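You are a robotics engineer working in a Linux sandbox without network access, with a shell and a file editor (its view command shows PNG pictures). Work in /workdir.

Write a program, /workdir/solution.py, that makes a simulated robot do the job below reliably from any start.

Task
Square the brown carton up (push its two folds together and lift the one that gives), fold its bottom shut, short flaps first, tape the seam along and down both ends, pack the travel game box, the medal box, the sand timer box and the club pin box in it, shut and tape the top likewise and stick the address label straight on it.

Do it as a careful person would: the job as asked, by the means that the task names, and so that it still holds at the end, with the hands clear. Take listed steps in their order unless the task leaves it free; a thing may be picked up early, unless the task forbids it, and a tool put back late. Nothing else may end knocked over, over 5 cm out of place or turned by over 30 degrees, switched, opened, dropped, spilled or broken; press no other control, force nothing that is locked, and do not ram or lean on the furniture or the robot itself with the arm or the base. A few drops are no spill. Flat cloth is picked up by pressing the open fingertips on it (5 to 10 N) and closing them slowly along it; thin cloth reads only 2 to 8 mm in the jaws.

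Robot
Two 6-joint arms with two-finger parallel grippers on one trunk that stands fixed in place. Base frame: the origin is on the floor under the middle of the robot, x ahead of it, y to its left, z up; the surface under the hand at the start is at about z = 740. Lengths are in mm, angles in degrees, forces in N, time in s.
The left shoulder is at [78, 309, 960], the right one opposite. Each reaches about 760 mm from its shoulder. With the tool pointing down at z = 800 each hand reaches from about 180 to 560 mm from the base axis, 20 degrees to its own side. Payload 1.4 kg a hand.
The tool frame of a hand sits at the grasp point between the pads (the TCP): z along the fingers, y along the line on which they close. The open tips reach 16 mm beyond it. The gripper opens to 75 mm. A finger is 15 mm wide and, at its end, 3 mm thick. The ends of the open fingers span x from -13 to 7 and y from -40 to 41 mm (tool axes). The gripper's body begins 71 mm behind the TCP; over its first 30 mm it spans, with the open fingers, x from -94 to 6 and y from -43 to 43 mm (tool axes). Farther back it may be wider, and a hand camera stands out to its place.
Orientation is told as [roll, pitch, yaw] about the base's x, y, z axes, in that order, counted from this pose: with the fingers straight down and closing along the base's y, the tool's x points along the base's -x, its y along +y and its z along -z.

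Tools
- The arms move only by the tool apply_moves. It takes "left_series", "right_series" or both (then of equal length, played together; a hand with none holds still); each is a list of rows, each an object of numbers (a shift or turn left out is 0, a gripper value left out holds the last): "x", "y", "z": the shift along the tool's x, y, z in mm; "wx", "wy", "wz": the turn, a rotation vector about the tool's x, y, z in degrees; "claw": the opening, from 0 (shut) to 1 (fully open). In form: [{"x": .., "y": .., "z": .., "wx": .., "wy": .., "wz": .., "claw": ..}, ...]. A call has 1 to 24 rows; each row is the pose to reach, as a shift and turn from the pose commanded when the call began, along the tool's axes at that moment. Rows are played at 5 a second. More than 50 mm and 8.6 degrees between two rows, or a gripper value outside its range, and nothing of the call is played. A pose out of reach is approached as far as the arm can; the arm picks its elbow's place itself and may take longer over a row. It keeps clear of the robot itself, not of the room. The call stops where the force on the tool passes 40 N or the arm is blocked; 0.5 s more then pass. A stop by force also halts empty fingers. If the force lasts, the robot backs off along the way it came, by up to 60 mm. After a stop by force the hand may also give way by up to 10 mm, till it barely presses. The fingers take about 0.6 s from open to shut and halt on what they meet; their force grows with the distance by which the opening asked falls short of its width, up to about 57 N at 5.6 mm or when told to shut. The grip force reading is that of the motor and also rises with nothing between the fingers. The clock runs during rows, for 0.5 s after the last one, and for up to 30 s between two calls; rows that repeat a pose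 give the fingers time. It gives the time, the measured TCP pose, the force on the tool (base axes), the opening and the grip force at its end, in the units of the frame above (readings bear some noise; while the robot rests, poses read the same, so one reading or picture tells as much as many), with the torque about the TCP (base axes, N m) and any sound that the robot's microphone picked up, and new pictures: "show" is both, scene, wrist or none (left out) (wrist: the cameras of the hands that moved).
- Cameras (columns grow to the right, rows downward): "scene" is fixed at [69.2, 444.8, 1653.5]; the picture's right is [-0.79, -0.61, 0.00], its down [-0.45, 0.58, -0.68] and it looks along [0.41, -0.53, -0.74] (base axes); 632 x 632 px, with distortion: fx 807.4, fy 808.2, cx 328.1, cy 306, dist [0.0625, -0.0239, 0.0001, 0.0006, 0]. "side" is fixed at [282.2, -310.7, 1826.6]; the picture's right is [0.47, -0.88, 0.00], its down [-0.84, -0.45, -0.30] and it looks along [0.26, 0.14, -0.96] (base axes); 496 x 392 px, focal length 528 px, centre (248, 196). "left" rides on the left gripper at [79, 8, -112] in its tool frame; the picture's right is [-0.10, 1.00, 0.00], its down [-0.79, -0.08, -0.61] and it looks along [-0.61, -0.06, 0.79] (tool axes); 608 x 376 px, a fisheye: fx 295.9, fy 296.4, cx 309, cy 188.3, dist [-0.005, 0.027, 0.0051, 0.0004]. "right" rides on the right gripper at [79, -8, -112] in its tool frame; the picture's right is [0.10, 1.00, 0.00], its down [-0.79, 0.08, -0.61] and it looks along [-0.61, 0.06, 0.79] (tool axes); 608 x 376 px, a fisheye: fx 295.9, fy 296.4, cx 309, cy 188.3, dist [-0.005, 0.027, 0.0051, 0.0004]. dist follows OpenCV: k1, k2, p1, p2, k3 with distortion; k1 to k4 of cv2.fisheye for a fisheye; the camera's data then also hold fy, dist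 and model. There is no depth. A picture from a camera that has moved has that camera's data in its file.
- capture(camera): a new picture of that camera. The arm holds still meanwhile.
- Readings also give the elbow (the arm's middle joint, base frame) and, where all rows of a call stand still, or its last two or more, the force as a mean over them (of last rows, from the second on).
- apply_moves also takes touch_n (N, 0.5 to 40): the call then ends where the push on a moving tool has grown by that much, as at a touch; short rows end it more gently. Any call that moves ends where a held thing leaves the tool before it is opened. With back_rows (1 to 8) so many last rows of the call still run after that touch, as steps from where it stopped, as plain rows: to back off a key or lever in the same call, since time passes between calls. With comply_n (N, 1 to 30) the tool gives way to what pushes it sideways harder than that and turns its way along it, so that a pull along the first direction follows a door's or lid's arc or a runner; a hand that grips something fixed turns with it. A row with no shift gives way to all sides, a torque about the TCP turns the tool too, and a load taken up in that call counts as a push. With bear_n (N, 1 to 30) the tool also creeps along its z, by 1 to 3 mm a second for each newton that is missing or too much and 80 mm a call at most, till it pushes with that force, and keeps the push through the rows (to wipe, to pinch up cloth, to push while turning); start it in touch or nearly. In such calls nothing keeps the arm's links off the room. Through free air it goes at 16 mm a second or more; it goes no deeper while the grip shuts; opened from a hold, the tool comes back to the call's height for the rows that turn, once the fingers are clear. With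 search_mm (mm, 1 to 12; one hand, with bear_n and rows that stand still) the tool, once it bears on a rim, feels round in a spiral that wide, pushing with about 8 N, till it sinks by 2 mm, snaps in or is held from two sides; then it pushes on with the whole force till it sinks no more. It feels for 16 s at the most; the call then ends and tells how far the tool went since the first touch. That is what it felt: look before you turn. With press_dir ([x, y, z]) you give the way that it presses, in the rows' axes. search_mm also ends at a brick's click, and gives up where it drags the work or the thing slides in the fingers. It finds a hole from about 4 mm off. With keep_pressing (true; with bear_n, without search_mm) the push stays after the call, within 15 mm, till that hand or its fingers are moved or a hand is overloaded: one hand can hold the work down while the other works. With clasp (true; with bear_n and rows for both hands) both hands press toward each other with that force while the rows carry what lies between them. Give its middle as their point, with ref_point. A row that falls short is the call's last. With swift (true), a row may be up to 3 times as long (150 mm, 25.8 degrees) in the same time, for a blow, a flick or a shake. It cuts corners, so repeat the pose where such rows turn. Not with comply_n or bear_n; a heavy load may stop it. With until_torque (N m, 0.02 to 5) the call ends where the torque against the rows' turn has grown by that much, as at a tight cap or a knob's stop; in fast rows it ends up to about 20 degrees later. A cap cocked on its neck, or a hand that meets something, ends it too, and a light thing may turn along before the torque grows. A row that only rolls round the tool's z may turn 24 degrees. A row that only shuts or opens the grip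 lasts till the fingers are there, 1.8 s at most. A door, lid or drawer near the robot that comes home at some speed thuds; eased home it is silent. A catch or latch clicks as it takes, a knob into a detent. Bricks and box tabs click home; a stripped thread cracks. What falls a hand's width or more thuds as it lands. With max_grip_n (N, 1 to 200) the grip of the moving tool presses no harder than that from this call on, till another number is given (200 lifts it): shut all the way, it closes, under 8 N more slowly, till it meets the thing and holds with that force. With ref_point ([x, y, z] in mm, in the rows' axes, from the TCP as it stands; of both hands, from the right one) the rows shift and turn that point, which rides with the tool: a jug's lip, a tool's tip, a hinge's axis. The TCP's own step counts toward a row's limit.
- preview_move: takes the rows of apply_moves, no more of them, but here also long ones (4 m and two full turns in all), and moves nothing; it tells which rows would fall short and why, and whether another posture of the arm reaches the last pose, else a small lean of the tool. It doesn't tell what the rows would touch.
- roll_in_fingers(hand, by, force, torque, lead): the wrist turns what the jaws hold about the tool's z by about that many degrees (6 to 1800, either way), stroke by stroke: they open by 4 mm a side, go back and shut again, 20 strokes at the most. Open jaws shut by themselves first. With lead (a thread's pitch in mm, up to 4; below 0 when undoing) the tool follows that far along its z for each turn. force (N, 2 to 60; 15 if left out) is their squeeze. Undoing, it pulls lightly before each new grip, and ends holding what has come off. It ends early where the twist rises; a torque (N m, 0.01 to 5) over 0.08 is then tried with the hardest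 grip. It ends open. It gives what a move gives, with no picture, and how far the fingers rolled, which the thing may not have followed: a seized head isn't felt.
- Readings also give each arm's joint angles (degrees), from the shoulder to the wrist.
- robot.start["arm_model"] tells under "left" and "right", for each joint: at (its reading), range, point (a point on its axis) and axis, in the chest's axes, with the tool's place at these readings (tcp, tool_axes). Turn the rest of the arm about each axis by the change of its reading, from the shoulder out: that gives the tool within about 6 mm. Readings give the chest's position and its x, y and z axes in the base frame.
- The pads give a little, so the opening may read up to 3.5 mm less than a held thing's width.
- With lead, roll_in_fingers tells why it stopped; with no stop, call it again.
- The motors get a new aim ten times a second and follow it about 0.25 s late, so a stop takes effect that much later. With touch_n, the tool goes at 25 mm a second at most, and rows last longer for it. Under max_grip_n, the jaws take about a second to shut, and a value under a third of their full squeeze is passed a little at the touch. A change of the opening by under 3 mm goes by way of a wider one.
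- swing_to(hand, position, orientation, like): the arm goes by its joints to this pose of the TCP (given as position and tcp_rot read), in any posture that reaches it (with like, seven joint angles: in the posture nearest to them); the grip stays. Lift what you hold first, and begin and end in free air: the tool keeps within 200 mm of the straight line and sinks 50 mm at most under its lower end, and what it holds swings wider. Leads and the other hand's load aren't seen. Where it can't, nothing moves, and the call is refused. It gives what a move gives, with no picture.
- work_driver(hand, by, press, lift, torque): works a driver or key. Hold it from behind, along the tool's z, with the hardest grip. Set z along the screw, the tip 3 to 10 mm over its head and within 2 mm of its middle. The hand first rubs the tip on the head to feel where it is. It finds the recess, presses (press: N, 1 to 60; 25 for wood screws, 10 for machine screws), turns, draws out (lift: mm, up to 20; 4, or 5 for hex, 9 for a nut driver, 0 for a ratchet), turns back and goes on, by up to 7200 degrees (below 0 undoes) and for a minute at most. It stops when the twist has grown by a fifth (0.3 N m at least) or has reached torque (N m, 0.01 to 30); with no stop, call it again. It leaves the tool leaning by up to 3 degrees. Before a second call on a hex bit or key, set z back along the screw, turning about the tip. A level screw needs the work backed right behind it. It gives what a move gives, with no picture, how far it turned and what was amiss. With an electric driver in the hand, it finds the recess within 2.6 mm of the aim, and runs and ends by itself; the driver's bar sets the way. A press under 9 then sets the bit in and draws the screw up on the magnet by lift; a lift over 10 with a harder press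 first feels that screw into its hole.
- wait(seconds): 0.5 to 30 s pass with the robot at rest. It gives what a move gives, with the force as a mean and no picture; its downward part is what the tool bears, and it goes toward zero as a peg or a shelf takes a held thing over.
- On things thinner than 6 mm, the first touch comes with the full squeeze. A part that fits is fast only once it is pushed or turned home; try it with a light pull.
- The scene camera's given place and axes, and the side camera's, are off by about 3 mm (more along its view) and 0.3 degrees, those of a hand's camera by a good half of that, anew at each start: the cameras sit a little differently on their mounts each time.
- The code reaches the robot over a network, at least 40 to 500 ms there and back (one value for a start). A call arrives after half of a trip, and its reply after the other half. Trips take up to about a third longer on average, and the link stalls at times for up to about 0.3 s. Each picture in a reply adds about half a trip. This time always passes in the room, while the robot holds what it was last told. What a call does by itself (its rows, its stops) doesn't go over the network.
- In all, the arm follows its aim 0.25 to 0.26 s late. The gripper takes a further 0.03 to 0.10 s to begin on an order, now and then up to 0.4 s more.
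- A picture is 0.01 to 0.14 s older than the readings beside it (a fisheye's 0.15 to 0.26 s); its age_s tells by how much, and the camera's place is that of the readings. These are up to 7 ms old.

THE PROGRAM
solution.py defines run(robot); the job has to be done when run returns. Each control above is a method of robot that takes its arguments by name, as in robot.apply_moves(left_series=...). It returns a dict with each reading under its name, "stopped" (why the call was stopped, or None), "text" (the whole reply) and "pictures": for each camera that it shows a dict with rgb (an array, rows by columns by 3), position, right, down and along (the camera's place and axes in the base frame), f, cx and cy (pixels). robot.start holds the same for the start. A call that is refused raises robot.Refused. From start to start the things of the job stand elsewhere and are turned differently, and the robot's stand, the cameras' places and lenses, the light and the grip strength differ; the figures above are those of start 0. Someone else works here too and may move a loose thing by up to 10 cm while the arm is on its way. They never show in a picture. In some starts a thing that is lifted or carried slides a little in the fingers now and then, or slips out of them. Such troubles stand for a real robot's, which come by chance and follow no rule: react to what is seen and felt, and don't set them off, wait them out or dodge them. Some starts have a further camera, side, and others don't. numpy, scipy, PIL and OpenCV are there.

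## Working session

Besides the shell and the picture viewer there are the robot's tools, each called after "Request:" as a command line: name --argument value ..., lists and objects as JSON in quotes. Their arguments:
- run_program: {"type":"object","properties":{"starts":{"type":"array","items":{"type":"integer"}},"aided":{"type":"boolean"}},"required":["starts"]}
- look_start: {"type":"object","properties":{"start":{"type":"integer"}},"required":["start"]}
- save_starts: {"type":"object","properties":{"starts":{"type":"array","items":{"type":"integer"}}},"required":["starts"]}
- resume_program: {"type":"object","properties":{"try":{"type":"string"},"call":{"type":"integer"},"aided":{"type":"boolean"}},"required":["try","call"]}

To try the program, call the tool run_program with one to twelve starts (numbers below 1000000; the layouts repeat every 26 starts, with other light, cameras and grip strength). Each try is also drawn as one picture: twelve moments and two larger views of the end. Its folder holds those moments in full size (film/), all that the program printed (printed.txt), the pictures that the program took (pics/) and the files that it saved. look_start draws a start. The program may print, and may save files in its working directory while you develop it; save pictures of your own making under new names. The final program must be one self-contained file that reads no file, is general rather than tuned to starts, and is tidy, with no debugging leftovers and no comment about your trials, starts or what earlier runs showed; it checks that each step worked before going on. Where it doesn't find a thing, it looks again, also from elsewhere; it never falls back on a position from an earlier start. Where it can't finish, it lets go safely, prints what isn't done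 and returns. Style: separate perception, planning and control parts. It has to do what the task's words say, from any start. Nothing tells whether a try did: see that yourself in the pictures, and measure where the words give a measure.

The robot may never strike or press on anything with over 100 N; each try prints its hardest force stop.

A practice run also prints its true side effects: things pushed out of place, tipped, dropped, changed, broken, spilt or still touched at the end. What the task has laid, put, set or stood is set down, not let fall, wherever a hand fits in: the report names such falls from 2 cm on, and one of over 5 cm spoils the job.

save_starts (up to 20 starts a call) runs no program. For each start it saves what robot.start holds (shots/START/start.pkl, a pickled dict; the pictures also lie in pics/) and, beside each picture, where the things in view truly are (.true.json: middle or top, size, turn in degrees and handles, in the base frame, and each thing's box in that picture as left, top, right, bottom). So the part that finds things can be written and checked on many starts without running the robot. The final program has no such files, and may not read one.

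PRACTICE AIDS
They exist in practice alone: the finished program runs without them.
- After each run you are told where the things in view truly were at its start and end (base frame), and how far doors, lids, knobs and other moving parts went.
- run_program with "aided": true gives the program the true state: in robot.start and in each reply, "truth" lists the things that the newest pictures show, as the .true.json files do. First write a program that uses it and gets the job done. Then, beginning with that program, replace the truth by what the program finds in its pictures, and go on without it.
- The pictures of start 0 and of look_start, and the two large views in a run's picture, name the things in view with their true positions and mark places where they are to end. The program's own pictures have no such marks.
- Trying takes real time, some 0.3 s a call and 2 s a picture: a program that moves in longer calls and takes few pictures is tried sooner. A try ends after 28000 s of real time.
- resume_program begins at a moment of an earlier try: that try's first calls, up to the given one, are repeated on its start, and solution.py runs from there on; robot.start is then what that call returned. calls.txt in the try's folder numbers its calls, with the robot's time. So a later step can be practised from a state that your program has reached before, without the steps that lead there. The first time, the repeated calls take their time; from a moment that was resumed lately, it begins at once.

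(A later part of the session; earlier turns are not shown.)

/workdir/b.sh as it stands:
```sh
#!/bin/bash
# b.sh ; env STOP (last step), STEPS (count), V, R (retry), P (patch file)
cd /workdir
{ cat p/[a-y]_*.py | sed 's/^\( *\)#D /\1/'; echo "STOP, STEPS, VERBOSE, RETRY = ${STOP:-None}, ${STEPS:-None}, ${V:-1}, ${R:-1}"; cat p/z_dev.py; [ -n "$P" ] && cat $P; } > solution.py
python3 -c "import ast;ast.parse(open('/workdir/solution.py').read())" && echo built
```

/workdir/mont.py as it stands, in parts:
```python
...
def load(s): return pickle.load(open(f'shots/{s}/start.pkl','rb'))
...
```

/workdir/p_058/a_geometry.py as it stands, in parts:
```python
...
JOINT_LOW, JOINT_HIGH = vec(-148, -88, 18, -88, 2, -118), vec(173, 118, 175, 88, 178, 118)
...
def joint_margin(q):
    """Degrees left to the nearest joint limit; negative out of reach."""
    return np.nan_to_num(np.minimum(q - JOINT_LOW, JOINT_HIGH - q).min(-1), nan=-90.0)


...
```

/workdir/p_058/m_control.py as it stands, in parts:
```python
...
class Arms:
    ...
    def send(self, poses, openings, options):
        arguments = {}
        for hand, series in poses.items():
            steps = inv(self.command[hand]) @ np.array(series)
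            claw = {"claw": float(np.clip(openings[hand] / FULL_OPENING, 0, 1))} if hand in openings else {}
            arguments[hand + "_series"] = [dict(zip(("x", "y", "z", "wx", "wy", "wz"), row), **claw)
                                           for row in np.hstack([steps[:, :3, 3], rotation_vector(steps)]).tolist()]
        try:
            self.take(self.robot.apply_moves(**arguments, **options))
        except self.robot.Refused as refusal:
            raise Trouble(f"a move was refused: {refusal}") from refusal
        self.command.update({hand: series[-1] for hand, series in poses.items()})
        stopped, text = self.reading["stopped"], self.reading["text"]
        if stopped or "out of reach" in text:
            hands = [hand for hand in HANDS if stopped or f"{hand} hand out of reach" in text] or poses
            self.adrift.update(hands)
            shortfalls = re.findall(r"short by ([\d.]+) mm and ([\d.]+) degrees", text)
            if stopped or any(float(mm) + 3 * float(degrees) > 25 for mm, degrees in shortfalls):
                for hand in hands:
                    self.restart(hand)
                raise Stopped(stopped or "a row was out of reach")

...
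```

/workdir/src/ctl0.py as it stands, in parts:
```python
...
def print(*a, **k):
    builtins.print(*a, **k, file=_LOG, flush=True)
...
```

```bash
cd /workdir; grep -E "^\[[0-9]+\] (==|   done)" runs/058_start104/log.txt | sed 's/apply_moves/mv/' | paste - - | cut -c1-200; R=8 ./b.sh
```

```text
[0] == 0 find the things t=0	[26]    done, cpu 12 wall 101 {'mv': [14, 52.2], 'capture': [12, 28.8]}
[26] == 1 square the carton up t=48	[220]    done, cpu 20 wall 570 {'mv': [162, 374.5], 'capture': [56, 107.7], 'wait': [2, 46.9]}
[220] == 2 stand it bottom up t=379	[242]    done, cpu 3 wall 615 {'mv': [175, 401.4], 'capture': [65, 122.8], 'wait': [2, 46.9]}
[242] == 3 fold the short flaps of the bottom t=409	[328]    done, cpu 6 wall 778 {'mv': [240, 509.7], 'capture': [82, 150.2], 'wait': [6, 67.5]}
[328] == 4 fold the long flaps of the bottom t=531	[421]    done, cpu 10 wall 991 {'mv': [304, 657.8], 'capture': [109, 192.4], 'wait': [8, 81.2]}
[421] == 5 tape the bottom t=668	[517]    done, cpu 4 wall 1271 {'mv': [378, 895.9], 'capture': [131, 230.4], 'wait': [8, 81.2]}
[517] == 6 put the tape gun down t=802	[529]    done, cpu 0 wall 1314 {'mv': [389, 936.7], 'capture': [132, 232.3], 'wait': [8, 81.2]}
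[529] == 7 turn it over t=825	[584]    done, cpu 6 wall 1449 {'mv': [420, 1027.7], 'capture': [156, 271.1], 'wait': [8, 81.2]}
[584] == 8 pack the travel game box t=895	[653]    done, cpu 5 wall 1599 {'mv': [467, 1138.9], 'capture': [178, 304.2], 'wait': [8, 81.2]}
[653] == 9 pack the medal box t=991	[705]    done, cpu 3 wall 1703 {'mv': [503, 1215.3], 'capture': [194, 329.0], 'wait': [8, 81.2]}
[705] == 10 pack the sand timer box t=1055	[756]    done, cpu 4 wall 1814 {'mv': [538, 1298.2], 'capture': [210, 353.2], 'wait': [8, 81.2]}
[756] == 11 pack the club pin box t=1119	[806]    done, cpu 3 wall 1915 {'mv': [572, 1372.0], 'capture': [226, 378.3], 'wait': [8, 81.2]}
[806] == 12 fold the short flaps of the top t=1180	[896]    done, cpu 6 wall 2133 {'mv': [641, 1529.3], 'capture': [243, 404.9], 'wait': [12, 109.4]}
[896] == 13 fold the long flaps of the top t=1312	[939]    done, cpu 3 wall 2238 {'mv': [674, 1601.5], 'capture': [251, 417.5], 'wait': [14, 127.1]}
[939] == 14 tape the top t=1373	[1006]    done, cpu 3 wall 2459 {'mv': [724, 1791.6], 'capture': [268, 445.2], 'wait': [14, 127.1]}
[1006] == 15 put the tape gun down t=1474	[1017]    done, cpu 0 wall 2485 {'mv': [734, 1815.8], 'capture': [269, 446.8], 'wait': [14, 127.1]}
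[1017] == 16 put the tape gun back t=1493	[1037]    done, cpu 1 wall 2523 {'mv': [749, 1845.1], 'capture': [274, 454.5], 'wait': [14, 127.1]}
[1037] == 17 take the label t=1516	[1052]    done, cpu 1 wall 2556 {'mv': [758, 1869.1], 'capture': [280, 463.4], 'wait': [14, 127.1]}
[1052] == 18 lay the label on the lid t=1539	[1063]    done, cpu 1 wall 2587 {'mv': [766, 1894.7], 'capture': [283, 467.7], 'wait': [14, 127.1]}
[1063] == 19 press the label on t=1554	[1078]    done, cpu 1 wall 2630 {'mv': [777, 1930.7], 'capture': [287, 473.6], 'wait': [14, 127.1]}
[1078] == 20 take the hands clear t=1585	[1080]    done, cpu 0 wall 2636 {'mv': [779, 1937.2], 'capture': [287, 473.6], 'wait': [14, 127.1]}
built
```

Request:
run_program --starts '[107,109,113,121]' --aided true

```text
start 107: the program ran to its end; ended at 1659 s after 1069 calls; force stops 0; side effects: none; picture: runs/059_start107/film.png
truly, at the start (base frame, mm): brown carton middle [455.0, -114.0, 742.0], turned -91.0 degrees; travel game box middle [476.0, 76.0, 757.0], turned 94.0 degrees; brown carton inside top [411.0, -113.0, 818.0], turned -91.0 degrees; medal box middle [374.0, 46.0, 753.0], turned -87.0 degrees; sand timer box middle [500.0, 250.0, 757.0], turned -27.0 degrees; club pin box middle [374.0, 148.0, 752.0], turned -85.0 degrees; address label middle [574.0, 48.0, 815.0], turned -64.0 degrees; brown carton left bottom flap middle [371.0, -78.0, 748.0], turned to 0.0 degrees (shut 90.0, open 0.0); brown carton front bottom flap middle [367.0, -113.0, 742.0], turned to 0.0 degrees (shut 90.0, open 0.0); brown carton left wall middle [456.0, -79.0, 748.0], turned to 2.0 degrees (shut 90.0, open 0.0); brown carton back bottom flap middle [363.0, -262.0, 751.0], turned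 to 0.0 degrees (shut 90.0, open 0.0); brown carton right bottom flap middle [366.0, -298.0, 744.0], turned to -0.0 degrees (shut 90.0, open 0.0); brown carton back wall middle [452.0, -264.0, 751.0], turned to 178.0 degrees (shut 90.0, open 0.0); brown carton left top flap middle [541.0, -81.0, 748.0], turned to 0.0 degrees (shut 90.0, open 0.0); brown carton right wall middle [451.0, -300.0, 744.0], turned to 2.0 degrees (shut 90.0, open 0.0); brown carton front top flap middle [544.0, -116.0, 742.0], turned to 0.0 degrees (shut 90.0, open 0.0)
truly, at the end (base frame, mm): brown carton middle [460.0, -158.0, 792.0], turned -47.0 degrees; travel game box middle [424.0, -191.0, 764.0], turned -48.0 degrees; medal box middle [434.0, -183.0, 794.0], turned 134.0 degrees; sand timer box middle [377.0, -233.0, 763.0], turned 133.0 degrees; club pin box middle [385.0, -236.0, 791.0], turned 133.0 degrees; address label middle [379.0, -247.0, 845.0], turned -137.0 degrees; brown carton back top flap middle [380.0, -241.0, 843.0], turned to 90.2 degrees (shut 90.0, open 0.0); brown carton back wall middle [352.0, -267.0, 792.0], turned to 92.6 degrees (shut 90.0, open 0.0); brown carton left top flap middle [356.0, -157.0, 835.0], turned to 95.9 degrees (shut 90.0, open 0.0); brown carton right top flap middle [455.0, -268.0, 834.0], turned to 97.4 degrees (shut 90.0, open 0.0); brown carton front top flap middle [432.0, -184.0, 843.0], turned to 90.4 degrees (shut 90.0, open 0.0); brown carton left wall middle [329.0, -130.0, 792.0], turned to 87.4 degrees (shut 90.0, open 0.0); brown carton back bottom flap middle [380.0, -241.0, 742.0], turned to 90.0 degrees (shut 90.0, open 0.0); brown carton right wall middle [482.0, -294.0, 792.0], turned to 87.4 degrees (shut 90.0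, open 0.0); brown carton left bottom flap middle [357.0, -157.0, 745.0], turned to 89.7 degrees (shut 90.0, open 0.0); brown carton right bottom flap middle [455.0, -267.0, 745.0], turned to 89.7 degrees (shut 90.0, open 0.0)
truly, parts that move: brown carton left bottom flap turns from 90 (shut) to 0 (open) degrees: 0 at the start, 0 to 162.7 on the way, 89.7 at the end; brown carton front bottom flap turns from 90 (shut) to 0 (open) degrees: 0 at the start, -0.7 to 90.5 on the way, 89.9 at the end; brown carton left wall turns from 90 (shut) to 0 (open) degrees: 2 at the start, 2 to 135 on the way, 87.4 at the end; brown carton back bottom flap turns from 90 (shut) to 0 (open) degrees: 0 at the start, -0.1 to 90.5 on the way, 90 at the end; brown carton right bottom flap turns from 90 (shut) to 0 (open) degrees: -0 at the start, -0 to 163.6 on the way, 89.7 at the end; brown carton back wall turns from 90 (shut) to 0 (open) degrees: 178 at the start, 45 to 178 on the way, 92.6 at the end; brown carton left top flap turns from 90 (shut) to 0 (open) degrees: 0 at the start, -1.4 to 161.5 on the way, 95.9 at the end; brown carton right wall turns from 90 (shut) to 0 (open) degrees: 2 at the start, 2 to 135 on the way, 87.4 at the end
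all done 1069 1658.5

start 109: the program ran to its end; ended at 1714 s after 1078 calls; force stops 0; side effects: none; picture: runs/059_start109/film.png
truly, at the start (base frame, mm): brown carton middle [509.0, -113.0, 742.0], turned -78.0 degrees; travel game box middle [551.0, 203.0, 757.0], turned 91.0 degrees; brown carton inside top [465.0, -123.0, 818.0], turned -78.0 degrees; medal box middle [464.0, 95.0, 753.0], turned -61.0 degrees; sand timer box middle [533.0, 319.0, 757.0], turned 4.0 degrees; club pin box middle [369.0, 214.0, 752.0], turned -44.0 degrees; address label middle [647.0, 187.0, 815.0], turned -82.0 degrees; brown carton left bottom flap middle [418.0, -97.0, 748.0], turned to 0.0 degrees (shut 90.0, open 0.0); brown carton front bottom flap middle [422.0, -132.0, 742.0], turned to 0.0 degrees (shut 90.0, open 0.0); brown carton left wall middle [501.0, -79.0, 748.0], turned to 2.0 degrees (shut 90.0, open 0.0); brown carton back bottom flap middle [453.0, -279.0, 751.0], turned to 0.0 degrees (shut 90.0, open 0.0); brown carton left top flap middle [584.0, -61.0, 748.0], turned to 0.0 degrees (shut 90.0, open 0.0); brown carton back wall middle [540.0, -260.0, 751.0], turned to 178.0 degrees (shut 90.0, open 0.0); brown carton front top flap middle [595.0, -95.0, 742.0], turned to 0.0 degrees (shut 90.0, open 0.0); brown carton back top flap middle [627.0, -241.0, 751.0], turned to 0.0 degrees (shut 90.0, open 0.0)
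truly, at the end (base frame, mm): brown carton middle [468.0, -155.0, 792.0], turned -49.0 degrees; address label middle [386.0, -236.0, 845.0], turned -137.0 degrees; brown carton back top flap middle [385.0, -236.0, 843.0], turned to 90.2 degrees (shut 90.0, open 0.0); brown carton back wall middle [357.0, -261.0, 792.0], turned to 92.6 degrees (shut 90.0, open 0.0); brown carton left top flap middle [364.0, -152.0, 835.0], turned to 95.9 degrees (shut 90.0, open 0.0); brown carton right top flap middle [460.0, -264.0, 835.0], turned to 95.8 degrees (shut 90.0, open 0.0); brown carton front top flap middle [439.0, -180.0, 843.0], turned to 90.4 degrees (shut 90.0, open 0.0); brown carton left wall middle [338.0, -124.0, 792.0], turned to 87.4 degrees (shut 90.0, open 0.0); brown carton right wall middle [486.0, -292.0, 792.0], turned to 87.4 degrees (shut 90.0, open 0.0); brown carton front bottom flap middle [439.0, -180.0, 742.0], turned to 90.0 degrees (shut 90.0, open 0.0)
truly, parts that move: brown carton left bottom flap turns from 90 (shut) to 0 (open) degrees: 0 at the start, 0 to 163.2 on the way, 89.7 at the end; brown carton front bottom flap turns from 90 (shut) to 0 (open) degrees: 0 at the start, -1 to 90.5 on the way, 90 at the end; brown carton left wall turns from 90 (shut) to 0 (open) degrees: 2 at the start, 2 to 135 on the way, 87.4 at the end; brown carton back bottom flap turns from 90 (shut) to 0 (open) degrees: 0 at the start, -0.1 to 90.6 on the way, 90 at the end; brown carton left top flap turns from 90 (shut) to 0 (open) degrees: 0 at the start, 0 to 161 on the way, 95.9 at the end; brown carton back wall turns from 90 (shut) to 0 (open) degrees: 178 at the start, 45 to 178 on the way, 92.6 at the end; brown carton front top flap turns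 from 90 (shut) to 0 (open) degrees: 0 at the start, -0.2 to 90.5 on the way, 90.4 at the end; brown carton back top flap turns from 90 (shut) to 0 (open) degrees: 0 at the start, -0.9 to 90.5 on the way, 90.2 at the end
all done 1078 1714.1

start 113: the program ran to its end; ended at 1510 s after 1015 calls; force stops 0; side effects: none; picture: runs/059_start113/film.png
truly, at the start (base frame, mm): brown carton middle [535.0, -185.0, 742.0], turned -90.0 degrees; travel game box middle [584.0, 148.0, 757.0], turned 73.0 degrees; brown carton inside top [490.0, -185.0, 818.0], turned -90.0 degrees; medal box middle [542.0, 43.0, 753.0], turned -10.0 degrees; sand timer box middle [426.0, 167.0, 757.0], turned -89.0 degrees; club pin box middle [405.0, -28.0, 752.0], turned -140.0 degrees; address label middle [676.0, 70.0, 815.0], turned -90.0 degrees; brown carton front bottom flap middle [446.0, -185.0, 742.0], turned to 0.0 degrees (shut 90.0, open 0.0); brown carton left bottom flap middle [450.0, -150.0, 748.0], turned to 0.0 degrees (shut 90.0, open 0.0); brown carton back bottom flap middle [446.0, -335.0, 751.0], turned to 0.0 degrees (shut 90.0, open 0.0); brown carton left wall middle [535.0, -150.0, 748.0], turned to 2.0 degrees (shut 90.0, open 0.0); brown carton back wall middle [535.0, -335.0, 751.0], turned to 178.0 degrees (shut 90.0, open 0.0); brown carton left top flap middle [620.0, -150.0, 748.0], turned to 0.0 degrees (shut 90.0, open 0.0); brown carton front top flap middle [624.0, -185.0, 742.0], turned to 0.0 degrees (shut 90.0, open 0.0); brown carton back top flap middle [624.0, -335.0, 751.0], turned to 0.0 degrees (shut 90.0, open 0.0)
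truly, at the end (base frame, mm): brown carton middle [486.0, -151.0, 792.0], turned -46.0 degrees; travel game box middle [455.0, -188.0, 764.0], turned -45.0 degrees; medal box middle [466.0, -181.0, 794.0], turned 135.0 degrees; sand timer box middle [407.0, -229.0, 764.0], turned 134.0 degrees; club pin box middle [414.0, -231.0, 793.0], turned 134.0 degrees; address label middle [399.0, -240.0, 845.0], turned -136.0 degrees; brown carton back top flap middle [408.0, -237.0, 843.0], turned to 90.2 degrees (shut 90.0, open 0.0); brown carton back wall middle [380.0, -264.0, 792.0], turned to 92.6 degrees (shut 90.0, open 0.0); brown carton left top flap middle [382.0, -154.0, 836.0], turned to 94.5 degrees (shut 90.0, open 0.0); brown carton right top flap middle [484.0, -261.0, 836.0], turned to 95.3 degrees (shut 90.0, open 0.0); brown carton front top flap middle [458.0, -178.0, 843.0], turned to 90.3 degrees (shut 90.0, open 0.0); brown carton left wall middle [355.0, -128.0, 792.0], turned to 87.4 degrees (shut 90.0, open 0.0); brown carton back bottom flap middle [408.0, -237.0, 742.0], turned to 90.0 degrees (shut 90.0, open 0.0); brown carton right wall middle [511.0, -287.0, 792.0], turned to 87.4 degrees (shut 90.0, open 0.0); brown carton left bottom flap middle [382.0, -154.0, 745.0], turned to 89.7 degrees (shut 90.0, open 0.0); brown carton right bottom flap middle [483.0, -261.0, 745.0], turned to 89.7 degrees (shut 90.0, open 0.0)
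truly, parts that move: brown carton front bottom flap turns from 90 (shut) to 0 (open) degrees: 0 at the start, -0.9 to 90.5 on the way, 90 at the end; brown carton left bottom flap turns from 90 (shut) to 0 (open) degrees: 0 at the start, 0 to 163.5 on the way, 89.7 at the end; brown carton back bottom flap turns from 90 (shut) to 0 (open) degrees: 0 at the start, -0.1 to 90.5 on the way, 90 at the end; brown carton left wall turns from 90 (shut) to 0 (open) degrees: 2 at the start, 2 to 135 on the way, 87.4 at the end; brown carton back wall turns from 90 (shut) to 0 (open) degrees: 178 at the start, 45 to 178 on the way, 92.6 at the end; brown carton left top flap turns from 90 (shut) to 0 (open) degrees: 0 at the start, 0 to 160.2 on the way, 94.5 at the end; brown carton front top flap turns from 90 (shut) to 0 (open) degrees: 0 at the start, -0.3 to 90.4 on the way, 90.3 at the end; brown carton back top flap turns from 90 (shut) to 0 (open) degrees: 0 at the start, -1 to 90.5 on the way, 90.2 at the end
all done 1015 1509.7

start 121: the program ran to its end; ended at 333 s after 191 calls; force stops 0; side effects: prize travel game on the floor; prize travel game was dropped, not set down; travel game box was let fall 100 cm into its place; picture: runs/059_start121/film.png
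truly, at the start (base frame, mm): brown carton middle [479.0, -260.0, 742.0], turned -77.0 degrees; travel game box middle [538.0, -31.0, 757.0], turned -86.0 degrees; brown carton inside top [436.0, -270.0, 818.0], turned -77.0 degrees; medal box middle [439.0, 6.0, 753.0], turned -177.0 degrees; sand timer box middle [490.0, 120.0, 757.0], turned 35.0 degrees; club pin box middle [371.0, -101.0, 752.0], turned 2.0 degrees; address label middle [640.0, 64.0, 815.0], turned -69.0 degrees; brown carton left bottom flap middle [388.0, -244.0, 748.0], turned to 0.0 degrees (shut 90.0, open 0.0); brown carton front bottom flap middle [392.0, -279.0, 742.0], turned to 0.0 degrees (shut 90.0, open 0.0); brown carton left wall middle [471.0, -225.0, 748.0], turned to 2.0 degrees (shut 90.0, open 0.0); brown carton back bottom flap middle [426.0, -426.0, 751.0], turned to 0.0 degrees (shut 90.0, open 0.0); brown carton right bottom flap middle [437.0, -459.0, 744.0], turned to -0.0 degrees (shut 90.0, open 0.0); brown carton back wall middle [512.0, -406.0, 751.0], turned to 178.0 degrees (shut 90.0, open 0.0); brown carton left top flap middle [554.0, -207.0, 748.0], turned to 0.0 degrees (shut 90.0, open 0.0); brown carton front top flap middle [566.0, -240.0, 742.0], turned to 0.0 degrees (shut 90.0, open 0.0); brown carton right wall middle [520.0, -440.0, 744.0], turned to 2.0 degrees (shut 90.0, open 0.0)
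truly, at the end (base frame, mm): brown carton middle [479.0, -260.0, 742.0], turned -77.0 degrees; travel game box middle [229.0, -351.0, 17.0], turned 166.0 degrees; brown carton inside top [436.0, -270.0, 818.0], turned -77.0 degrees; medal box middle [439.0, 6.0, 753.0], turned -177.0 degrees; sand timer box middle [490.0, 120.0, 757.0], turned 35.0 degrees; club pin box middle [371.0, -101.0, 752.0], turned 2.0 degrees; address label middle [640.0, 64.0, 815.0], turned -69.0 degrees; label feeder middle [673.0, 77.0, 777.0], turned -69.0 degrees; brown carton left top flap middle [554.0, -207.0, 748.0], turned to 0.0 degrees (shut 90.0, open 0.0); brown carton left wall middle [471.0, -225.0, 748.0], turned to 2.0 degrees (shut 90.0, open 0.0); brown carton front top flap middle [566.0, -240.0, 742.0], turned to 0.0 degrees (shut 90.0, open 0.0); brown carton left bottom flap middle [388.0, -244.0, 748.0], turned to 0.0 degrees (shut 90.0, open 0.0); brown carton front bottom flap middle [392.0, -279.0, 742.0], turned to 0.0 degrees (shut 90.0, open 0.0); brown carton back top flap middle [599.0, -386.0, 751.0], turned to 0.0 degrees (shut 90.0, open 0.0); brown carton back wall middle [512.0, -406.0, 751.0], turned to 178.0 degrees (shut 90.0, open 0.0); leaflet middle [870.0, -279.0, 873.0], turned -85.0 degrees
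truly, parts that move: brown carton left bottom flap turns from 90 (shut) to 0 (open) degrees: 0 at the start, 0 to 0 on the way, 0 at the end; brown carton front bottom flap turns from 90 (shut) to 0 (open) degrees: 0 at the start, 0 to 0 on the way, 0 at the end; brown carton left wall turns from 90 (shut) to 0 (open) degrees: 2 at the start, 2 to 2 on the way, 2 at the end; brown carton back bottom flap turns from 90 (shut) to 0 (open) degrees: 0 at the start, 0 to 0 on the way, 0 at the end; brown carton right bottom flap turns from 90 (shut) to 0 (open) degrees: -0 at the start, -0 to -0 on the way, -0 at the end; brown carton back wall turns from 90 (shut) to 0 (open) degrees: 178 at the start, 178 to 178 on the way, 178 at the end; brown carton left top flap turns from 90 (shut) to 0 (open) degrees: 0 at the start, 0 to 0 on the way, 0 at the end; brown carton front top flap turns from 90 (shut) to 0 (open) degrees: 0 at the start, 0 to 0 on the way, 0 at the end
FAILED square the carton up
```

```bash
cd /workdir; for s in 107 109 113; do echo "--- $s"; grep -E "^\[[0-9]+\] (TROUBLE|FAILED|TEXT)" runs/059_start$s/log.txt | grep -v heard | cut -c1-220; done; echo; cut -c1-230 runs/059_start121/log.txt | grep -v "^\[[0-9]*\]    locate" | head -70
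```

```text
--- 107
[113] TROUBLE square:2608 the left fingers have slid over the fold
[137] TROUBLE square:2608 the left fingers have slid over the fold
[150] TROUBLE square:2574 > lay_out:2510 > clear:2485 > shift:2469 > carry:2465 > pick:2395 > approach:2384 the travel game box has moved
[302] TEXT ['stopped in row 2 (right hand): the held thing left the tool; the commanded pose is now the measured one']
[323] TEXT ['stopped in row 2 (right hand): the held thing left the tool; the commanded pose is now the measured one']
[838] TEXT ['stopped in row 2 (right hand): the held thing left the tool; the commanded pose is now the measured one']
[842] TEXT ['stopped in row 2 (right hand): the held thing left the tool; the commanded pose is now the measured one']
[863] TEXT ['stopped in row 2 (right hand): the held thing left the tool; the commanded pose is now the measured one']
--- 109
[91] TROUBLE square:2613 the carton does not open
[209] TEXT ['stopped in row 2 (right hand): the held thing left the tool; the commanded pose is now the measured one']
[229] TEXT ['stopped in row 2 (right hand): the held thing left the tool; the commanded pose is now the measured one']
[232] TEXT ['stopped in row 2 (right hand): the held thing left the tool; the commanded pose is now the measured one']
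[307] TROUBLE tape:2761 > ready_gun:2756 > shift:2469 > carry:2465 > pick:2395 > approach:2384 the tape gun has moved
[319] TROUBLE tape:2761 > ready_gun:2756 > shift:2469 > carry:2465 > pick:2395 > approach:2384 the tape gun has moved
[367] TROUBLE tape:2776 > pick:2395 > approach:2384 the tape gun has moved
[556] TROUBLE <lambda>:2989 > pack:2866 > carry:2465 > pick:2395 > approach:2384 the travel game box has moved
[830] TEXT ['stopped in row 2 (right hand): the held thing left the tool; the commanded pose is now the measured one']
[850] TEXT ['stopped in row 2 (right hand): the held thing left the tool; the commanded pose is now the measured one']
[851] TEXT ['stopped in row 2 (right hand): the held thing left the tool; the commanded pose is now the measured one']
[853] TEXT ['stopped in row 2 (right hand): the held thing left the tool; the commanded pose is now the measured one']
[997] TEXT ['stopped in row 1 (right hand): the held thing left the tool; the commanded pose is now the measured one']
[997] TROUBLE return_gun:2883 > shift:2469 > carry:2466 > put:2444 > place_hands:2374 > _spy_travel:3043 > travel:2195 > play:2115 > send:2138 stopped in row 1 (right hand): the held thing left the tool; the commanded po
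--- 113
[199] TEXT ['stopped in row 2 (right hand): the held thing left the tool; the commanded pose is now the measured one']
[202] TEXT ['stopped in row 2 (right hand): the held thing left the tool; the commanded pose is now the measured one']
[204] TEXT ['stopped in row 2 (right hand): the held thing left the tool; the commanded pose is now the measured one']
[223] TEXT ['stopped in row 2 (right hand): the held thing left the tool; the commanded pose is now the measured one']
[226] TEXT ['stopped in row 2 (right hand): the held thing left the tool; the commanded pose is now the measured one']
[618] TROUBLE <lambda>:2989 > pack:2866 > carry:2465 > pick:2395 > approach:2384 the sand timer box has moved
[795] TEXT ['stopped in row 2 (right hand): the held thing left the tool; the commanded pose is now the measured one']
[815] TEXT ['stopped in row 2 (right hand): the held thing left the tool; the commanded pose is now the measured one']

[0] == 0 find the things t=0
[26] carton (array([ 505.1, -328.3,  746.1]), -77.2)
[26] tape gun (array([ 513.3, -613.8,  769. ]), 25.1)
[26] address label (array([647.1,  66.5, 814.1]), 21.7)
[26] travel game box (array([547. , -28.2, 757. ]), 94.7)
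[26] medal box (array([448.7,   8.2, 753. ]), 4.1)
[26] sand timer box (array([498.6, 121.4, 757. ]), 35.3)
[26] club pin box (array([380.8, -98.9, 752. ]), 2.2)
[26] edge 310.0 walls [840, 840, 840, 830, 785, 780, 780, 775, 775, 775, 820] [ 0.8 -0.1  1.9 -0.   0.1  0.  -1.4  1.1 -1.1  0.7 -0.9 -0.5] [-0.   1.6 -0.4 -0.2 -0.  -0.  -0.1 -1.2  0.3 -4.2 -0.8  0.8]
[26]    done, cpu 11 wall 104 {'apply_moves': [14, 57.6], 'capture': [12, 26.5]}
[26] == 1 square the carton up t=50
[26] place (array([ 405., -220.]), -50) (array([ 405., -175.]), -95) (array([ 485.7, -308.5]), -94) (array([ 485.7, -308.5]), -94)
[29]    truth ['[538.0, -31.0, 757.0] -86.0']
[29]    learnt [549.8 -25.  757. ] 94.8 0.62 []
[30]    close 0.69 [-0.5 -1.2 -2.3]
[32]    pick miss [ 1.4 -0.4  0.4]
[33]    width 52.3 52.0
[36] travel right miss [ 4.2  7.9 10.2] 1.6
[37]    held as meant: 0.54
[37]    held: turn -4 shift 8.0,0.0 support 1.00
[37]    truth ['[364.0, 184.0, 762.0] -150.0'] seen (array([391.2, 209. , 787.9]), array([-7.6,  0.5,  0.9,  1. ]), array([-0. ,  5.8, -0.2]))
[38] TROUBLE square:2574 > lay_out:2510 > clear:2485 > shift:2469 > carry:2466 > put:2447 > settle:2177 > servo:2167 > move:2157 > play:2107 > commands:2092 a pose is out of the right arm's reach
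[42] travel right miss [2.4 2.8 7.4] 1.3
[43]    held as meant: 1.00
[43]    truth ['[537.0, -25.0, 820.0] -86.0'] seen (array([547.6, -26.8, 795.5]), array([1.1, 0.3, 0.2, 1. ]), array([-0.2,  1.1, -0. ]))
[46] travel right miss [-30.8  14.8 -31. ] 10.8
[51]    truth [ 495.5 -333.   746.5] -77.0 fbf0 ftf0 kbf0 ktf0 kw178 lbf0 ltf0 lw2
[51]    learnt [ 506.3 -328.1  746.4] -77.2 0.91 [2]
[51] place (array([ 405., -220.]), -50) (array([ 405., -175.]), -95) (array([ 486.3, -308.1]), -94) (array([ 486.3, -308.1]), -94)
[53] TEXT ['heard: thud']
[53] travel right miss [-2.7 -1.9 -7.7] 0.6
[55]    truth ['[229.0, -351.0, 17.0] 166.0']
[55] TROUBLE square:2574 > lay_out:2510 > clear:2485 > shift:2469 > carry:2465 > pick:2395 > approach:2383 > observe:2314 the travel game box is not where it was
[59] travel right miss [ 7.6  2.2 11. ] 2.2
[60]    held as meant: 0.35
[60]    held: turn 0 shift -24.0,-16.0 support 0.71
[60]    truth ['[229.0, -351.0, 17.0] 166.0'] seen (array([542.5, -15.5, 817.5]), array([24. ,  0.6, 16. ,  1. ]), array([-1.1, -0. ,  0.5]))
[63]    put miss [ 10.9   4.4 -18.1]
[67] travel right miss [ 2.1 -2.3 10.5] 1.1
[73]    truth [ 495.5 -333.   746.5] -77.0 fbf0 ftf0 kbf0 kw178 lbf0 ltf0 lw2 rbf0 rw2
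[73]    learnt [ 507.2 -326.9  745.5] -77.0 0.91 [2]
[79]    search None ['[229.0, -351.0, 17.0] 166.0']
[86]    search None ['[229.0, -351.0, 17.0] 166.0']
[92]    search None ['[229.0, -351.0, 17.0] 166.0']
[92] place (array([ 405., -220.]), -50) (array([ 405., -175.]), -95) (array([ 487.2, -306.9]), -94) (array([ 487.2, -306.9]), -94)
[93] travel right miss [ 7.1  1.6 10.1] 2.4
[95]    truth ['[229.0, -351.0, 17.0] 166.0']
[95] TROUBLE square:2574 > lay_out:2510 > clear:2485 > shift:2469 > carry:2465 > pick:2395 > approach:2383 > observe:2314 the travel game box is not where it was
[99] travel right miss [ 1.9 -1.6 10. ] 0.8
[105]    truth [ 495.5 -333.   746.5] -77.0 fbf0 ftf0 kbf0 kw178 lbf0 ltf0 lw2 rbf0 rw2
[105]    learnt [ 507.5 -326.8  745.6] -77.3 0.93 [2]
[111]    search None ['[229.0, -351.0, 17.0] 166.0']
[118]    search None ['[229.0, -351.0, 17.0] 166.0']
[124]    search None ['[229.0, -351.0, 17.0] 166.0']
[124] place (array([ 405., -220.]), -50) (array([ 405., -175.]), -95) (array([ 487.5, -306.8]), -94) (array([ 487.5, -306.8]), -94)
[125] travel right miss [ 7.3  1.  11.5] 2.4
[127]    truth ['[229.0, -351.0, 17.0] 166.0']
[127] TROUBLE square:2574 > lay_out:2510 > clear:2485 > shift:2469 > carry:2465 > pick:2395 > approach:2383 > observe:2314 the travel game box is not where it was
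[131] travel right miss [ 4.3 -1.7  9.8] 1.5
[137]    truth [ 495.5 -333.   746.5] -77.0 fbf0 ftf0 kbf0 kw178 lbf0 ltf0 lw2 rbf0 rw2
[137]    learnt [ 507.7 -327.1  745.5] -77.1 0.92 [2]
[143]    search None ['[229.0, -351.0, 17.0] 166.0']
[150]    search None ['[229.0, -351.0, 17.0] 166.0']
[156]    search None ['[229.0, -351.0, 17.0] 166.0']
[156] place (array([ 405., -220.]), -50) (array([ 405., -175.]), -95) (array([ 487.7, -307.1]), -94) (array([ 487.7, -307.1]), -94)
[157] travel right miss [ 6.4  0.2 11.7] 2.2
[159]    truth ['[229.0, -351.0, 17.0] 166.0']
[159] TROUBLE square:2574 > lay_out:2510 > clear:2485 > shift:2469 > carry:2465 > pick:2395 > approach:2383 > observe:2314 the travel game box is not where it was
[163] travel right miss [ 6.1 -1.2 10.4] 1.9
[169]    truth [ 495.5 -333.   746.5] -77.0 fbf0 ftf0 kbf0 kw178 lbf0 ltf0 lw2 rbf0 rw2
```

View /workdir/runs/059_start121/film.png

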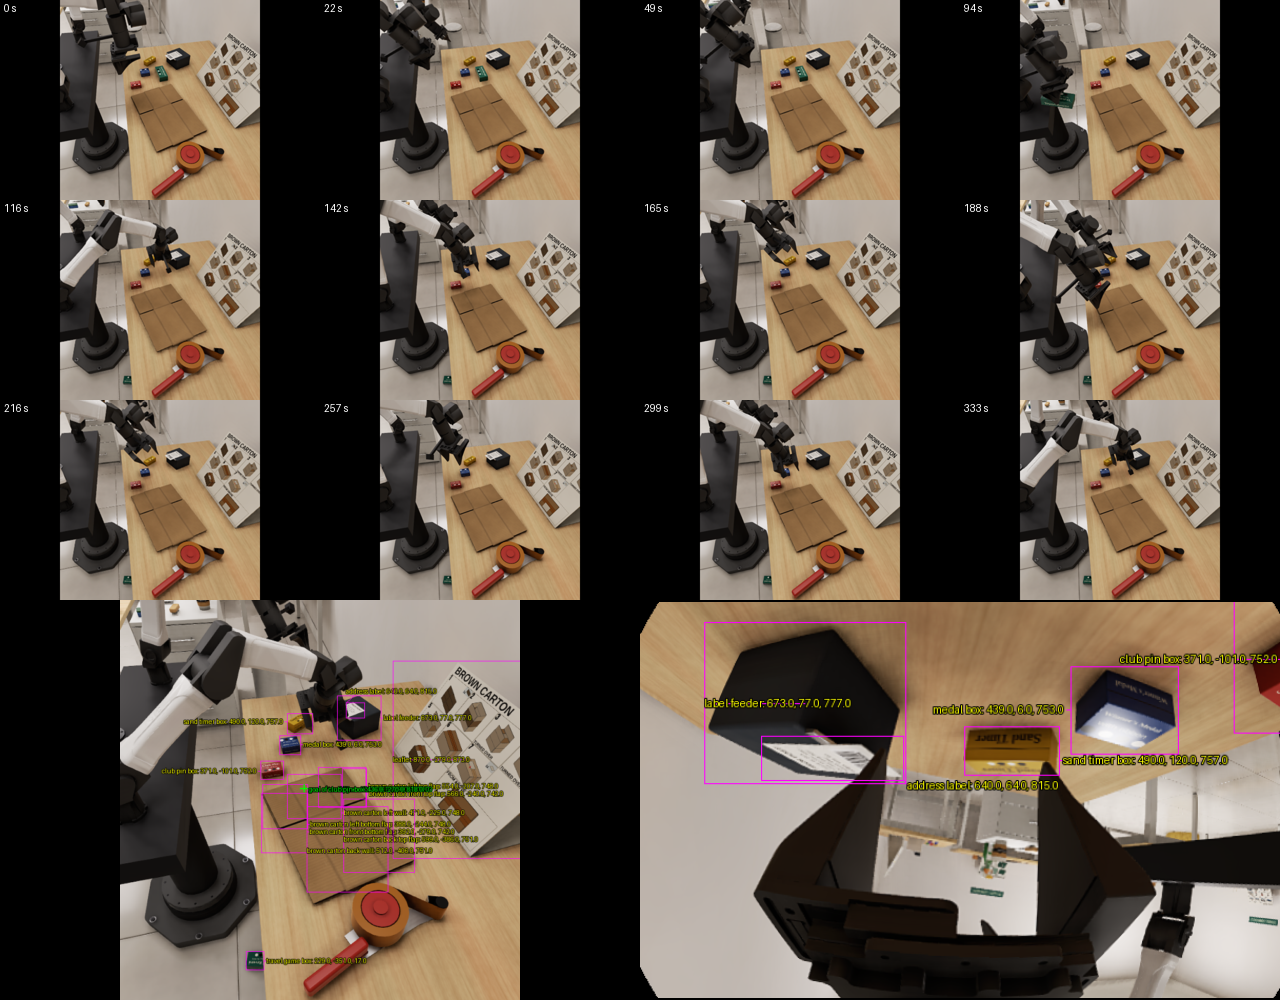

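```bash
cd /workdir; cat pu.py | head -60; sed -n 28,56p runs/059_start121/calls.txt | cut -c1-150; grep -n "def joint_angles" -B2 -A42 p/a_geometry.py
```

```text
import sys,os,json,glob,pickle,time
def log(*a): print(*a)
for _f in sorted(glob.glob('/workdir/p/[a-y]_*.py')): exec(compile(open(_f).read().replace('#D ','' if os.environ.get('D') and _f[11] in os.environ['D'] else '#'),_f,'exec'))
np.set_printoptions(precision=1,suppress=True,linewidth=180)
def show(ims,cols=2,scale=1):
    ims=[cv2.resize(i,None,fx=scale,fy=scale,interpolation=cv2.INTER_AREA if scale<1 else cv2.INTER_CUBIC) for i in ims]
    rows=[ims[i:i+cols] for i in range(0,len(ims),cols)]
    rows=[np.hstack([np.pad(i,((0,max(j.shape[0] for j in r)-i.shape[0]),(0,0),(0,0))) for i in r]) for r in rows]
    W=max(r.shape[1] for r in rows)
    cv2.imwrite('/workdir/view/a.jpg',np.vstack([np.pad(r,((0,0),(0,W-r.shape[1]),(0,0))) for r in rows]),[cv2.IMWRITE_JPEG_QUALITY,90])
def overlay(v,things,zoom=1,mask=True,tag=''):
    im=cv2.resize(v.rgb[:,:,::-1].copy(),None,fx=zoom,fy=zoom,interpolation=cv2.INTER_CUBIC)
    if mask:
        cs,_=cv2.findContours(np.uint8(v.blind),cv2.RETR_LIST,cv2.CHAIN_APPROX_SIMPLE); cv2.drawContours(im,[(c*zoom).astype(np.int32) for c in cs],-1,(255,255,0),1)
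    for t in things:
        if t is None: continue
        for u in (v.project(outline(t,v).points)+.5)*zoom-.5:
            if np.abs(u).max()<3000: cv2.circle(im,(int(u[0]*8),int(u[1]*8)),7,(255,0,255),-1,cv2.LINE_AA,3)
    cv2.putText(im,str(tag),(4,16),0,.55,(0,0,255),2)
    return im
def start_views(s,cams=('scene','side','left','right')):
    S=pickle.load(open(f'/workdir/shots/{s}/start.pkl','rb')); cal=Calibration()
    J={h:np.delete(S[h+'_joint angles'],2) for h in HANDS}
    return [View(c,S['pictures'][c],J,{h:(75,np.zeros((0,4))) for h in HANDS},cal) for c in cams]
def start_truth(s):
    T={}
    for c in ('scene','side','left','right'): T.update({t['name']:t for t in json.load(open(f'/workdir/shots/{s%26}/pics/000_{c}.true.json'))['things']})
    return T
def true_place(T,n):
    if n not in T: return None
    t=T[n]; c=vec(*t['centre']); yaw=t['yaw']
    if n=='brown carton': c=c+75*level(yaw)
    if n=='address label': yaw+=90
    return c,yaw
def err(thing,T,n):
    if thing is None: return 'NONE'.ljust(12)
    p=true_place(T,n)
    if p is None: return '?'.ljust(12)
    d=thing.centre-p[0]; return f"{d[0]:3.0f},{d[1]:3.0f},{wrap(thing.yaw-p[1],180 if 'box' in n else 360):3.0f} "
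def run_views(d,cal=None,fresh=False):
    d=glob.glob(f'/workdir/runs/{d}*')[0]; out=[]; f=open(d+'/views.pkl','rb'); metas=[]
    while True:
        try: metas.append(pickle.load(f))
        except EOFError: break
    files=sorted(p for p in glob.glob(d+'/pics/*.png') if not os.path.basename(p).startswith('000'))
    files.sort(key=lambda p:int(os.path.basename(p).split('_')[0]))
    for m,p in zip(metas,files[-len(metas):] if len(files)>=len(metas) else files):
        assert p.endswith(m['camera']+'.png'),(p,m['camera']); m['file']=p
    return metas
def load_view(m,cal=None):
    if cal is None: cal=Calibration(); cal.errors,cal.firmness=m["errors"][0].copy(),m["errors"][1].astype(float); cal.accept()
    d=json.load(open(m['file'][:-4]+'.json')); d['rgb']=cv2.imread(m['file'])[:,:,::-1].copy()
    return View(m['camera'],d,m['joints'],m['shapes'],cal)
def cached44(s):
    o=pickle.load(open('/workdir/cache44.pkl','rb'))[s]; M=run_views(f'044_start{s}'); cal=Calibration(); cal.errors=o['err']; V=[load_view(m,cal) for m in M]
    for v,e in zip(V,o['own']): v.own_error=e; v.update()
    return V,Carton(0,0,0).changed(T=o['c']),Gun(o['g']),Label(o['l'])
def exec_dev():
    for _f in sorted(glob.glob('/workdir/p/[a-y]_*.py')): exec(compile(open(_f).read().replace('#D ',''),_f,'exec'),globals())

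28 67.2 s capture
29 67.5 s capture
30 68.1 s capture
31 69.1 s apply_moves
32 70.5 s apply_moves
33 72.0 s apply_moves
34 73.5 s apply_moves
35 75.7 s apply_moves
36 79.2 s apply_moves
37 79.4 s capture
38 80.6 s apply_moves
39 81.8 s apply_moves
40 83.2 s apply_moves
41 84.9 s apply_moves
42 87.9 s apply_moves
43 88.1 s capture
44 89.0 s apply_moves
45 89.9 s apply_moves
46 94.0 s apply_moves
47 98.7 s apply_moves
48 98.8 s capture
49 99.1 s capture
50 99.3 s capture
51 99.5 s capture
52 106.1 s apply_moves
53 110.2 s apply_moves
54 110.3 s capture
55 110.6 s capture
56 112.0 s apply_moves
191-
192-
193:def joint_angles(hand, T):
194-    """The joint angles for tool poses; NaN out of reach."""
195-    R, z = T[..., :3, :3], T[..., :3, 2]
196-    wrist = T[..., :3, 3] + R @ WRIST_IN_TOOL - ARM_BASE[hand]
197-    azimuth = np.degrees(np.arctan2(wrist[..., 1], wrist[..., 0]))
198-    out = level(azimuth)
199-    aside = np.degrees(np.arcsin(np.clip((z * level(azimuth + 90)).sum(-1), -1, 1)))
200-    pitch = np.degrees(np.arctan2(z[..., 2], (z * out).sum(-1)))
201-    ahead = norm(wrist[..., :2]) - SHOULDER_OUT - WRIST_LINK * cos(pitch)
202-    above = wrist[..., 2] - WRIST_LINK * sin(pitch)
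203-    cosine = (ahead ** 2 + above ** 2 - UPPER_ARM ** 2 - FOREARM ** 2) / (2 * UPPER_ARM * FOREARM)
204-    cosine = np.where((cosine > -1) & (cosine < 1.1), np.minimum(cosine, cos(5.3)), np.nan)     # a near miss stretches the arm
205-    bend = np.degrees(np.arccos(cosine))
206-    upper = np.degrees(np.arctan2(above, ahead) + np.arctan2(FOREARM * sin(bend), UPPER_ARM + FOREARM * cosine))
207-    unrolled = mix(out, Z, pitch - 90)
208-    roll = np.degrees(np.arctan2((R[..., 0] * np.cross(z, unrolled)).sum(-1), (R[..., 0] * unrolled).sum(-1)))
209-    side = SIDE[hand]
210-    return np.stack([-side * azimuth, 90 - upper, bend + FOREARM_BEND, wrap(upper - bend - FOREARM_BEND - pitch),
211-                     90 + side * aside, -side * roll], -1)
212-
213-
214-def joint_margin(q):
215-    """Degrees left to the nearest joint limit; negative out of reach."""
216-    return np.nan_to_num(np.minimum(q - JOINT_LOW, JOINT_HIGH - q).min(-1), nan=-90.0)
217-
218-
219-class Posture:
220-    """An arm at some joint angles (or at a stack of them)."""
221-
222-    def __init__(self, hand, q):
223-        self.side = SIDE[hand]
224-        out, self.normal = level(-self.side * q[..., 0]), level(90 - self.side * q[..., 0])
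225-        upper = 90 - q[..., 1]
226-        fore = upper - q[..., 2]
227-        pitch = fore - q[..., 3]
228-        self.base = ARM_BASE[hand] + 0 * out
229-        self.shoulder = self.base + SHOULDER_OUT * out
230-        self.elbow = self.shoulder + UPPER_ARM * mix(out, Z, upper)
231-        self.crook = self.elbow + CROOK * mix(out, Z, fore + 90)
232-        self.hinge = self.elbow + FOREARM * mix(out, Z, fore + FOREARM_BEND)
233-        self.link, self.over = mix(out, Z, pitch), mix(out, Z, pitch + 90)
234-        self.wrist = self.hinge + WRIST_LINK * self.link
235-        z = mix(self.link, self.normal, self.side * (q[..., 4] - 90))
```

```bash
cd /workdir; cat > t1.py <<'E'
from pu import *
import pickle
f=open('runs/059_start121/views.pkl','rb')
while True:
    try: m=pickle.load(f)
    except EOFError: break
    if m['n']<64 and m['camera']!='scene': print(m['n'],m['camera'],m['joints']['right'],joint_margin(m['joints']['right']).round(1), m['errors'][0][30:48].round(1))
print(JOINT_LOW,JOINT_HIGH)
E
OMP_NUM_THREADS=1 timeout 100 python3 t1.py | cut -c1-220
```

```text
4 side [  7.  -28.  125.   58.6  87.8  18.8] 29.4 [0. 0. 0. 0. 0. 0. 0. 0. 0. 0. 0. 0. 0. 0. 0. 0. 0. 0.]
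5 left [  7.  -28.  125.   58.6  87.8  18.8] 29.4 [0. 0. 0. 0. 0. 0. 0. 0. 0. 0. 0. 0. 0. 0. 0. 0. 0. 0.]
6 right [  7.  -28.  125.   58.6  87.8  18.8] 29.4 [0. 0. 0. 0. 0. 0. 0. 0. 0. 0. 0. 0. 0. 0. 0. 0. 0. 0.]
9 left [  7.  -28.  125.   58.6  87.7  18.8] 29.4 [0. 0. 0. 0. 0. 0. 0. 0. 0. 0. 0. 0. 0. 0. 0. 0. 0. 0.]
11 left [  7.  -28.  125.   58.6  87.7  18.8] 29.4 [0. 0. 0. 0. 0. 0. 0. 0. 0. 0. 0. 0. 0. 0. 0. 0. 0. 0.]
13 left [  7.1 -28.  125.1  58.6  87.7  18.8] 29.4 [0. 0. 0. 0. 0. 0. 0. 0. 0. 0. 0. 0. 0. 0. 0. 0. 0. 0.]
15 left [  7.1 -28.  125.1  58.6  87.7  18.8] 29.4 [0. 0. 0. 0. 0. 0. 0. 0. 0. 0. 0. 0. 0. 0. 0. 0. 0. 0.]
18 right [ -3.9 -21.7 131.2  41.7  55.2 -24.8] 43.8 [0. 0. 0. 0. 0. 0. 0. 0. 0. 0. 0. 0. 0. 0. 0. 0. 0. 0.]
20 right [ -1.  -26.2 130.   54.   56.9  47.1] 34.0 [0. 0. 0. 0. 0. 0. 0. 0. 0. 0. 0. 0. 0. 0. 0. 0. 0. 0.]
22 right [ -0.9  33.3  78.6  56.3 107.9  -0.8] 31.7 [0. 0. 0. 0. 0. 0. 0. 0. 0. 0. 0. 0. 0. 0. 0. 0. 0. 0.]
24 right [ 79.9 -16.3 141.2  53.  141.9 -83.7] 33.8 [0. 0. 0. 0. 0. 0. 0. 0. 0. 0. 0. 0. 0. 0. 0. 0. 0. 0.]
29 right [ 21.1  67.2  41.6  62.1  52.5 -69.5] 23.6 [-0.1 -1.2  0.3 -4.2 -0.8  0.8  0.2  1.  -0.1 -0.4 -0.5 -0.1  0.3 -0.   0.1 -0.1 -0.5  0.3]
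30 right [ 21.1  67.2  41.6  62.1  52.5 -69.5] 23.6 [-0.  -1.2  0.2 -4.2 -0.7  0.9  0.2  1.  -0.2 -0.3 -0.6 -0.1  0.3  0.   0.2 -0.1 -0.5  0.3]
37 right [ 60.3  65.3  51.7  32.6 110.1  23.2] 33.7 [-0.  -1.2  0.2 -4.2 -0.7  0.9  0.2  1.  -0.2 -0.3 -0.6 -0.1  0.3  0.   0.2 -0.1 -0.5  0.3]
43 right [ 23.6  73.9  28.9  70.   58.6 -68.6] 10.9 [-0.  -1.2  0.2 -4.2 -0.7  0.9  0.2  1.  -0.2 -0.3 -0.6 -0.1  0.3  0.   0.2 -0.1 -0.5  0.3]
49 side [-14.6 -29.2 116.7  73.2  92.   -1.2] 14.8 [-0.  -1.2  0.2 -4.2 -0.7  0.9  0.2  1.  -0.2 -0.3 -0.6 -0.1  0.3  0.   0.2 -0.1 -0.5  0.3]
50 left [-14.6 -29.2 116.7  73.2  92.   -1.2] 14.8 [-0.  -1.2  0.2 -4.2 -0.7  0.9  0.2  1.  -0.2 -0.3 -0.6 -0.1  0.3  0.   0.2 -0.1 -0.5  0.3]
51 right [-14.6 -29.2 116.7  73.2  92.   -1.2] 14.8 [-0.  -1.2  0.2 -4.2 -0.7  0.9  0.2  1.  -0.2 -0.3 -0.6 -0.1  0.3  0.   0.2 -0.1 -0.5  0.3]
55 right [ 21.4  68.4  38.3  63.2  52.3 -69.5] 20.3 [-0.  -1.3  0.3 -4.2 -0.7  0.9  0.3  1.  -0.2 -0.3 -0.5 -0.1  0.3  0.   0.2 -0.1 -0.6  0.2]
60 right [ 23.9  75.7  26.   72.8  59.  -69.1] 8.0 [-0.  -1.3  0.3 -4.2 -0.7  0.9  0.3  1.  -0.2 -0.3 -0.5 -0.1  0.3  0.   0.2 -0.1 -0.6  0.2]
[-148.  -88.   18.  -88.    2. -118.] [173. 118. 175.  88. 178. 118.]
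```

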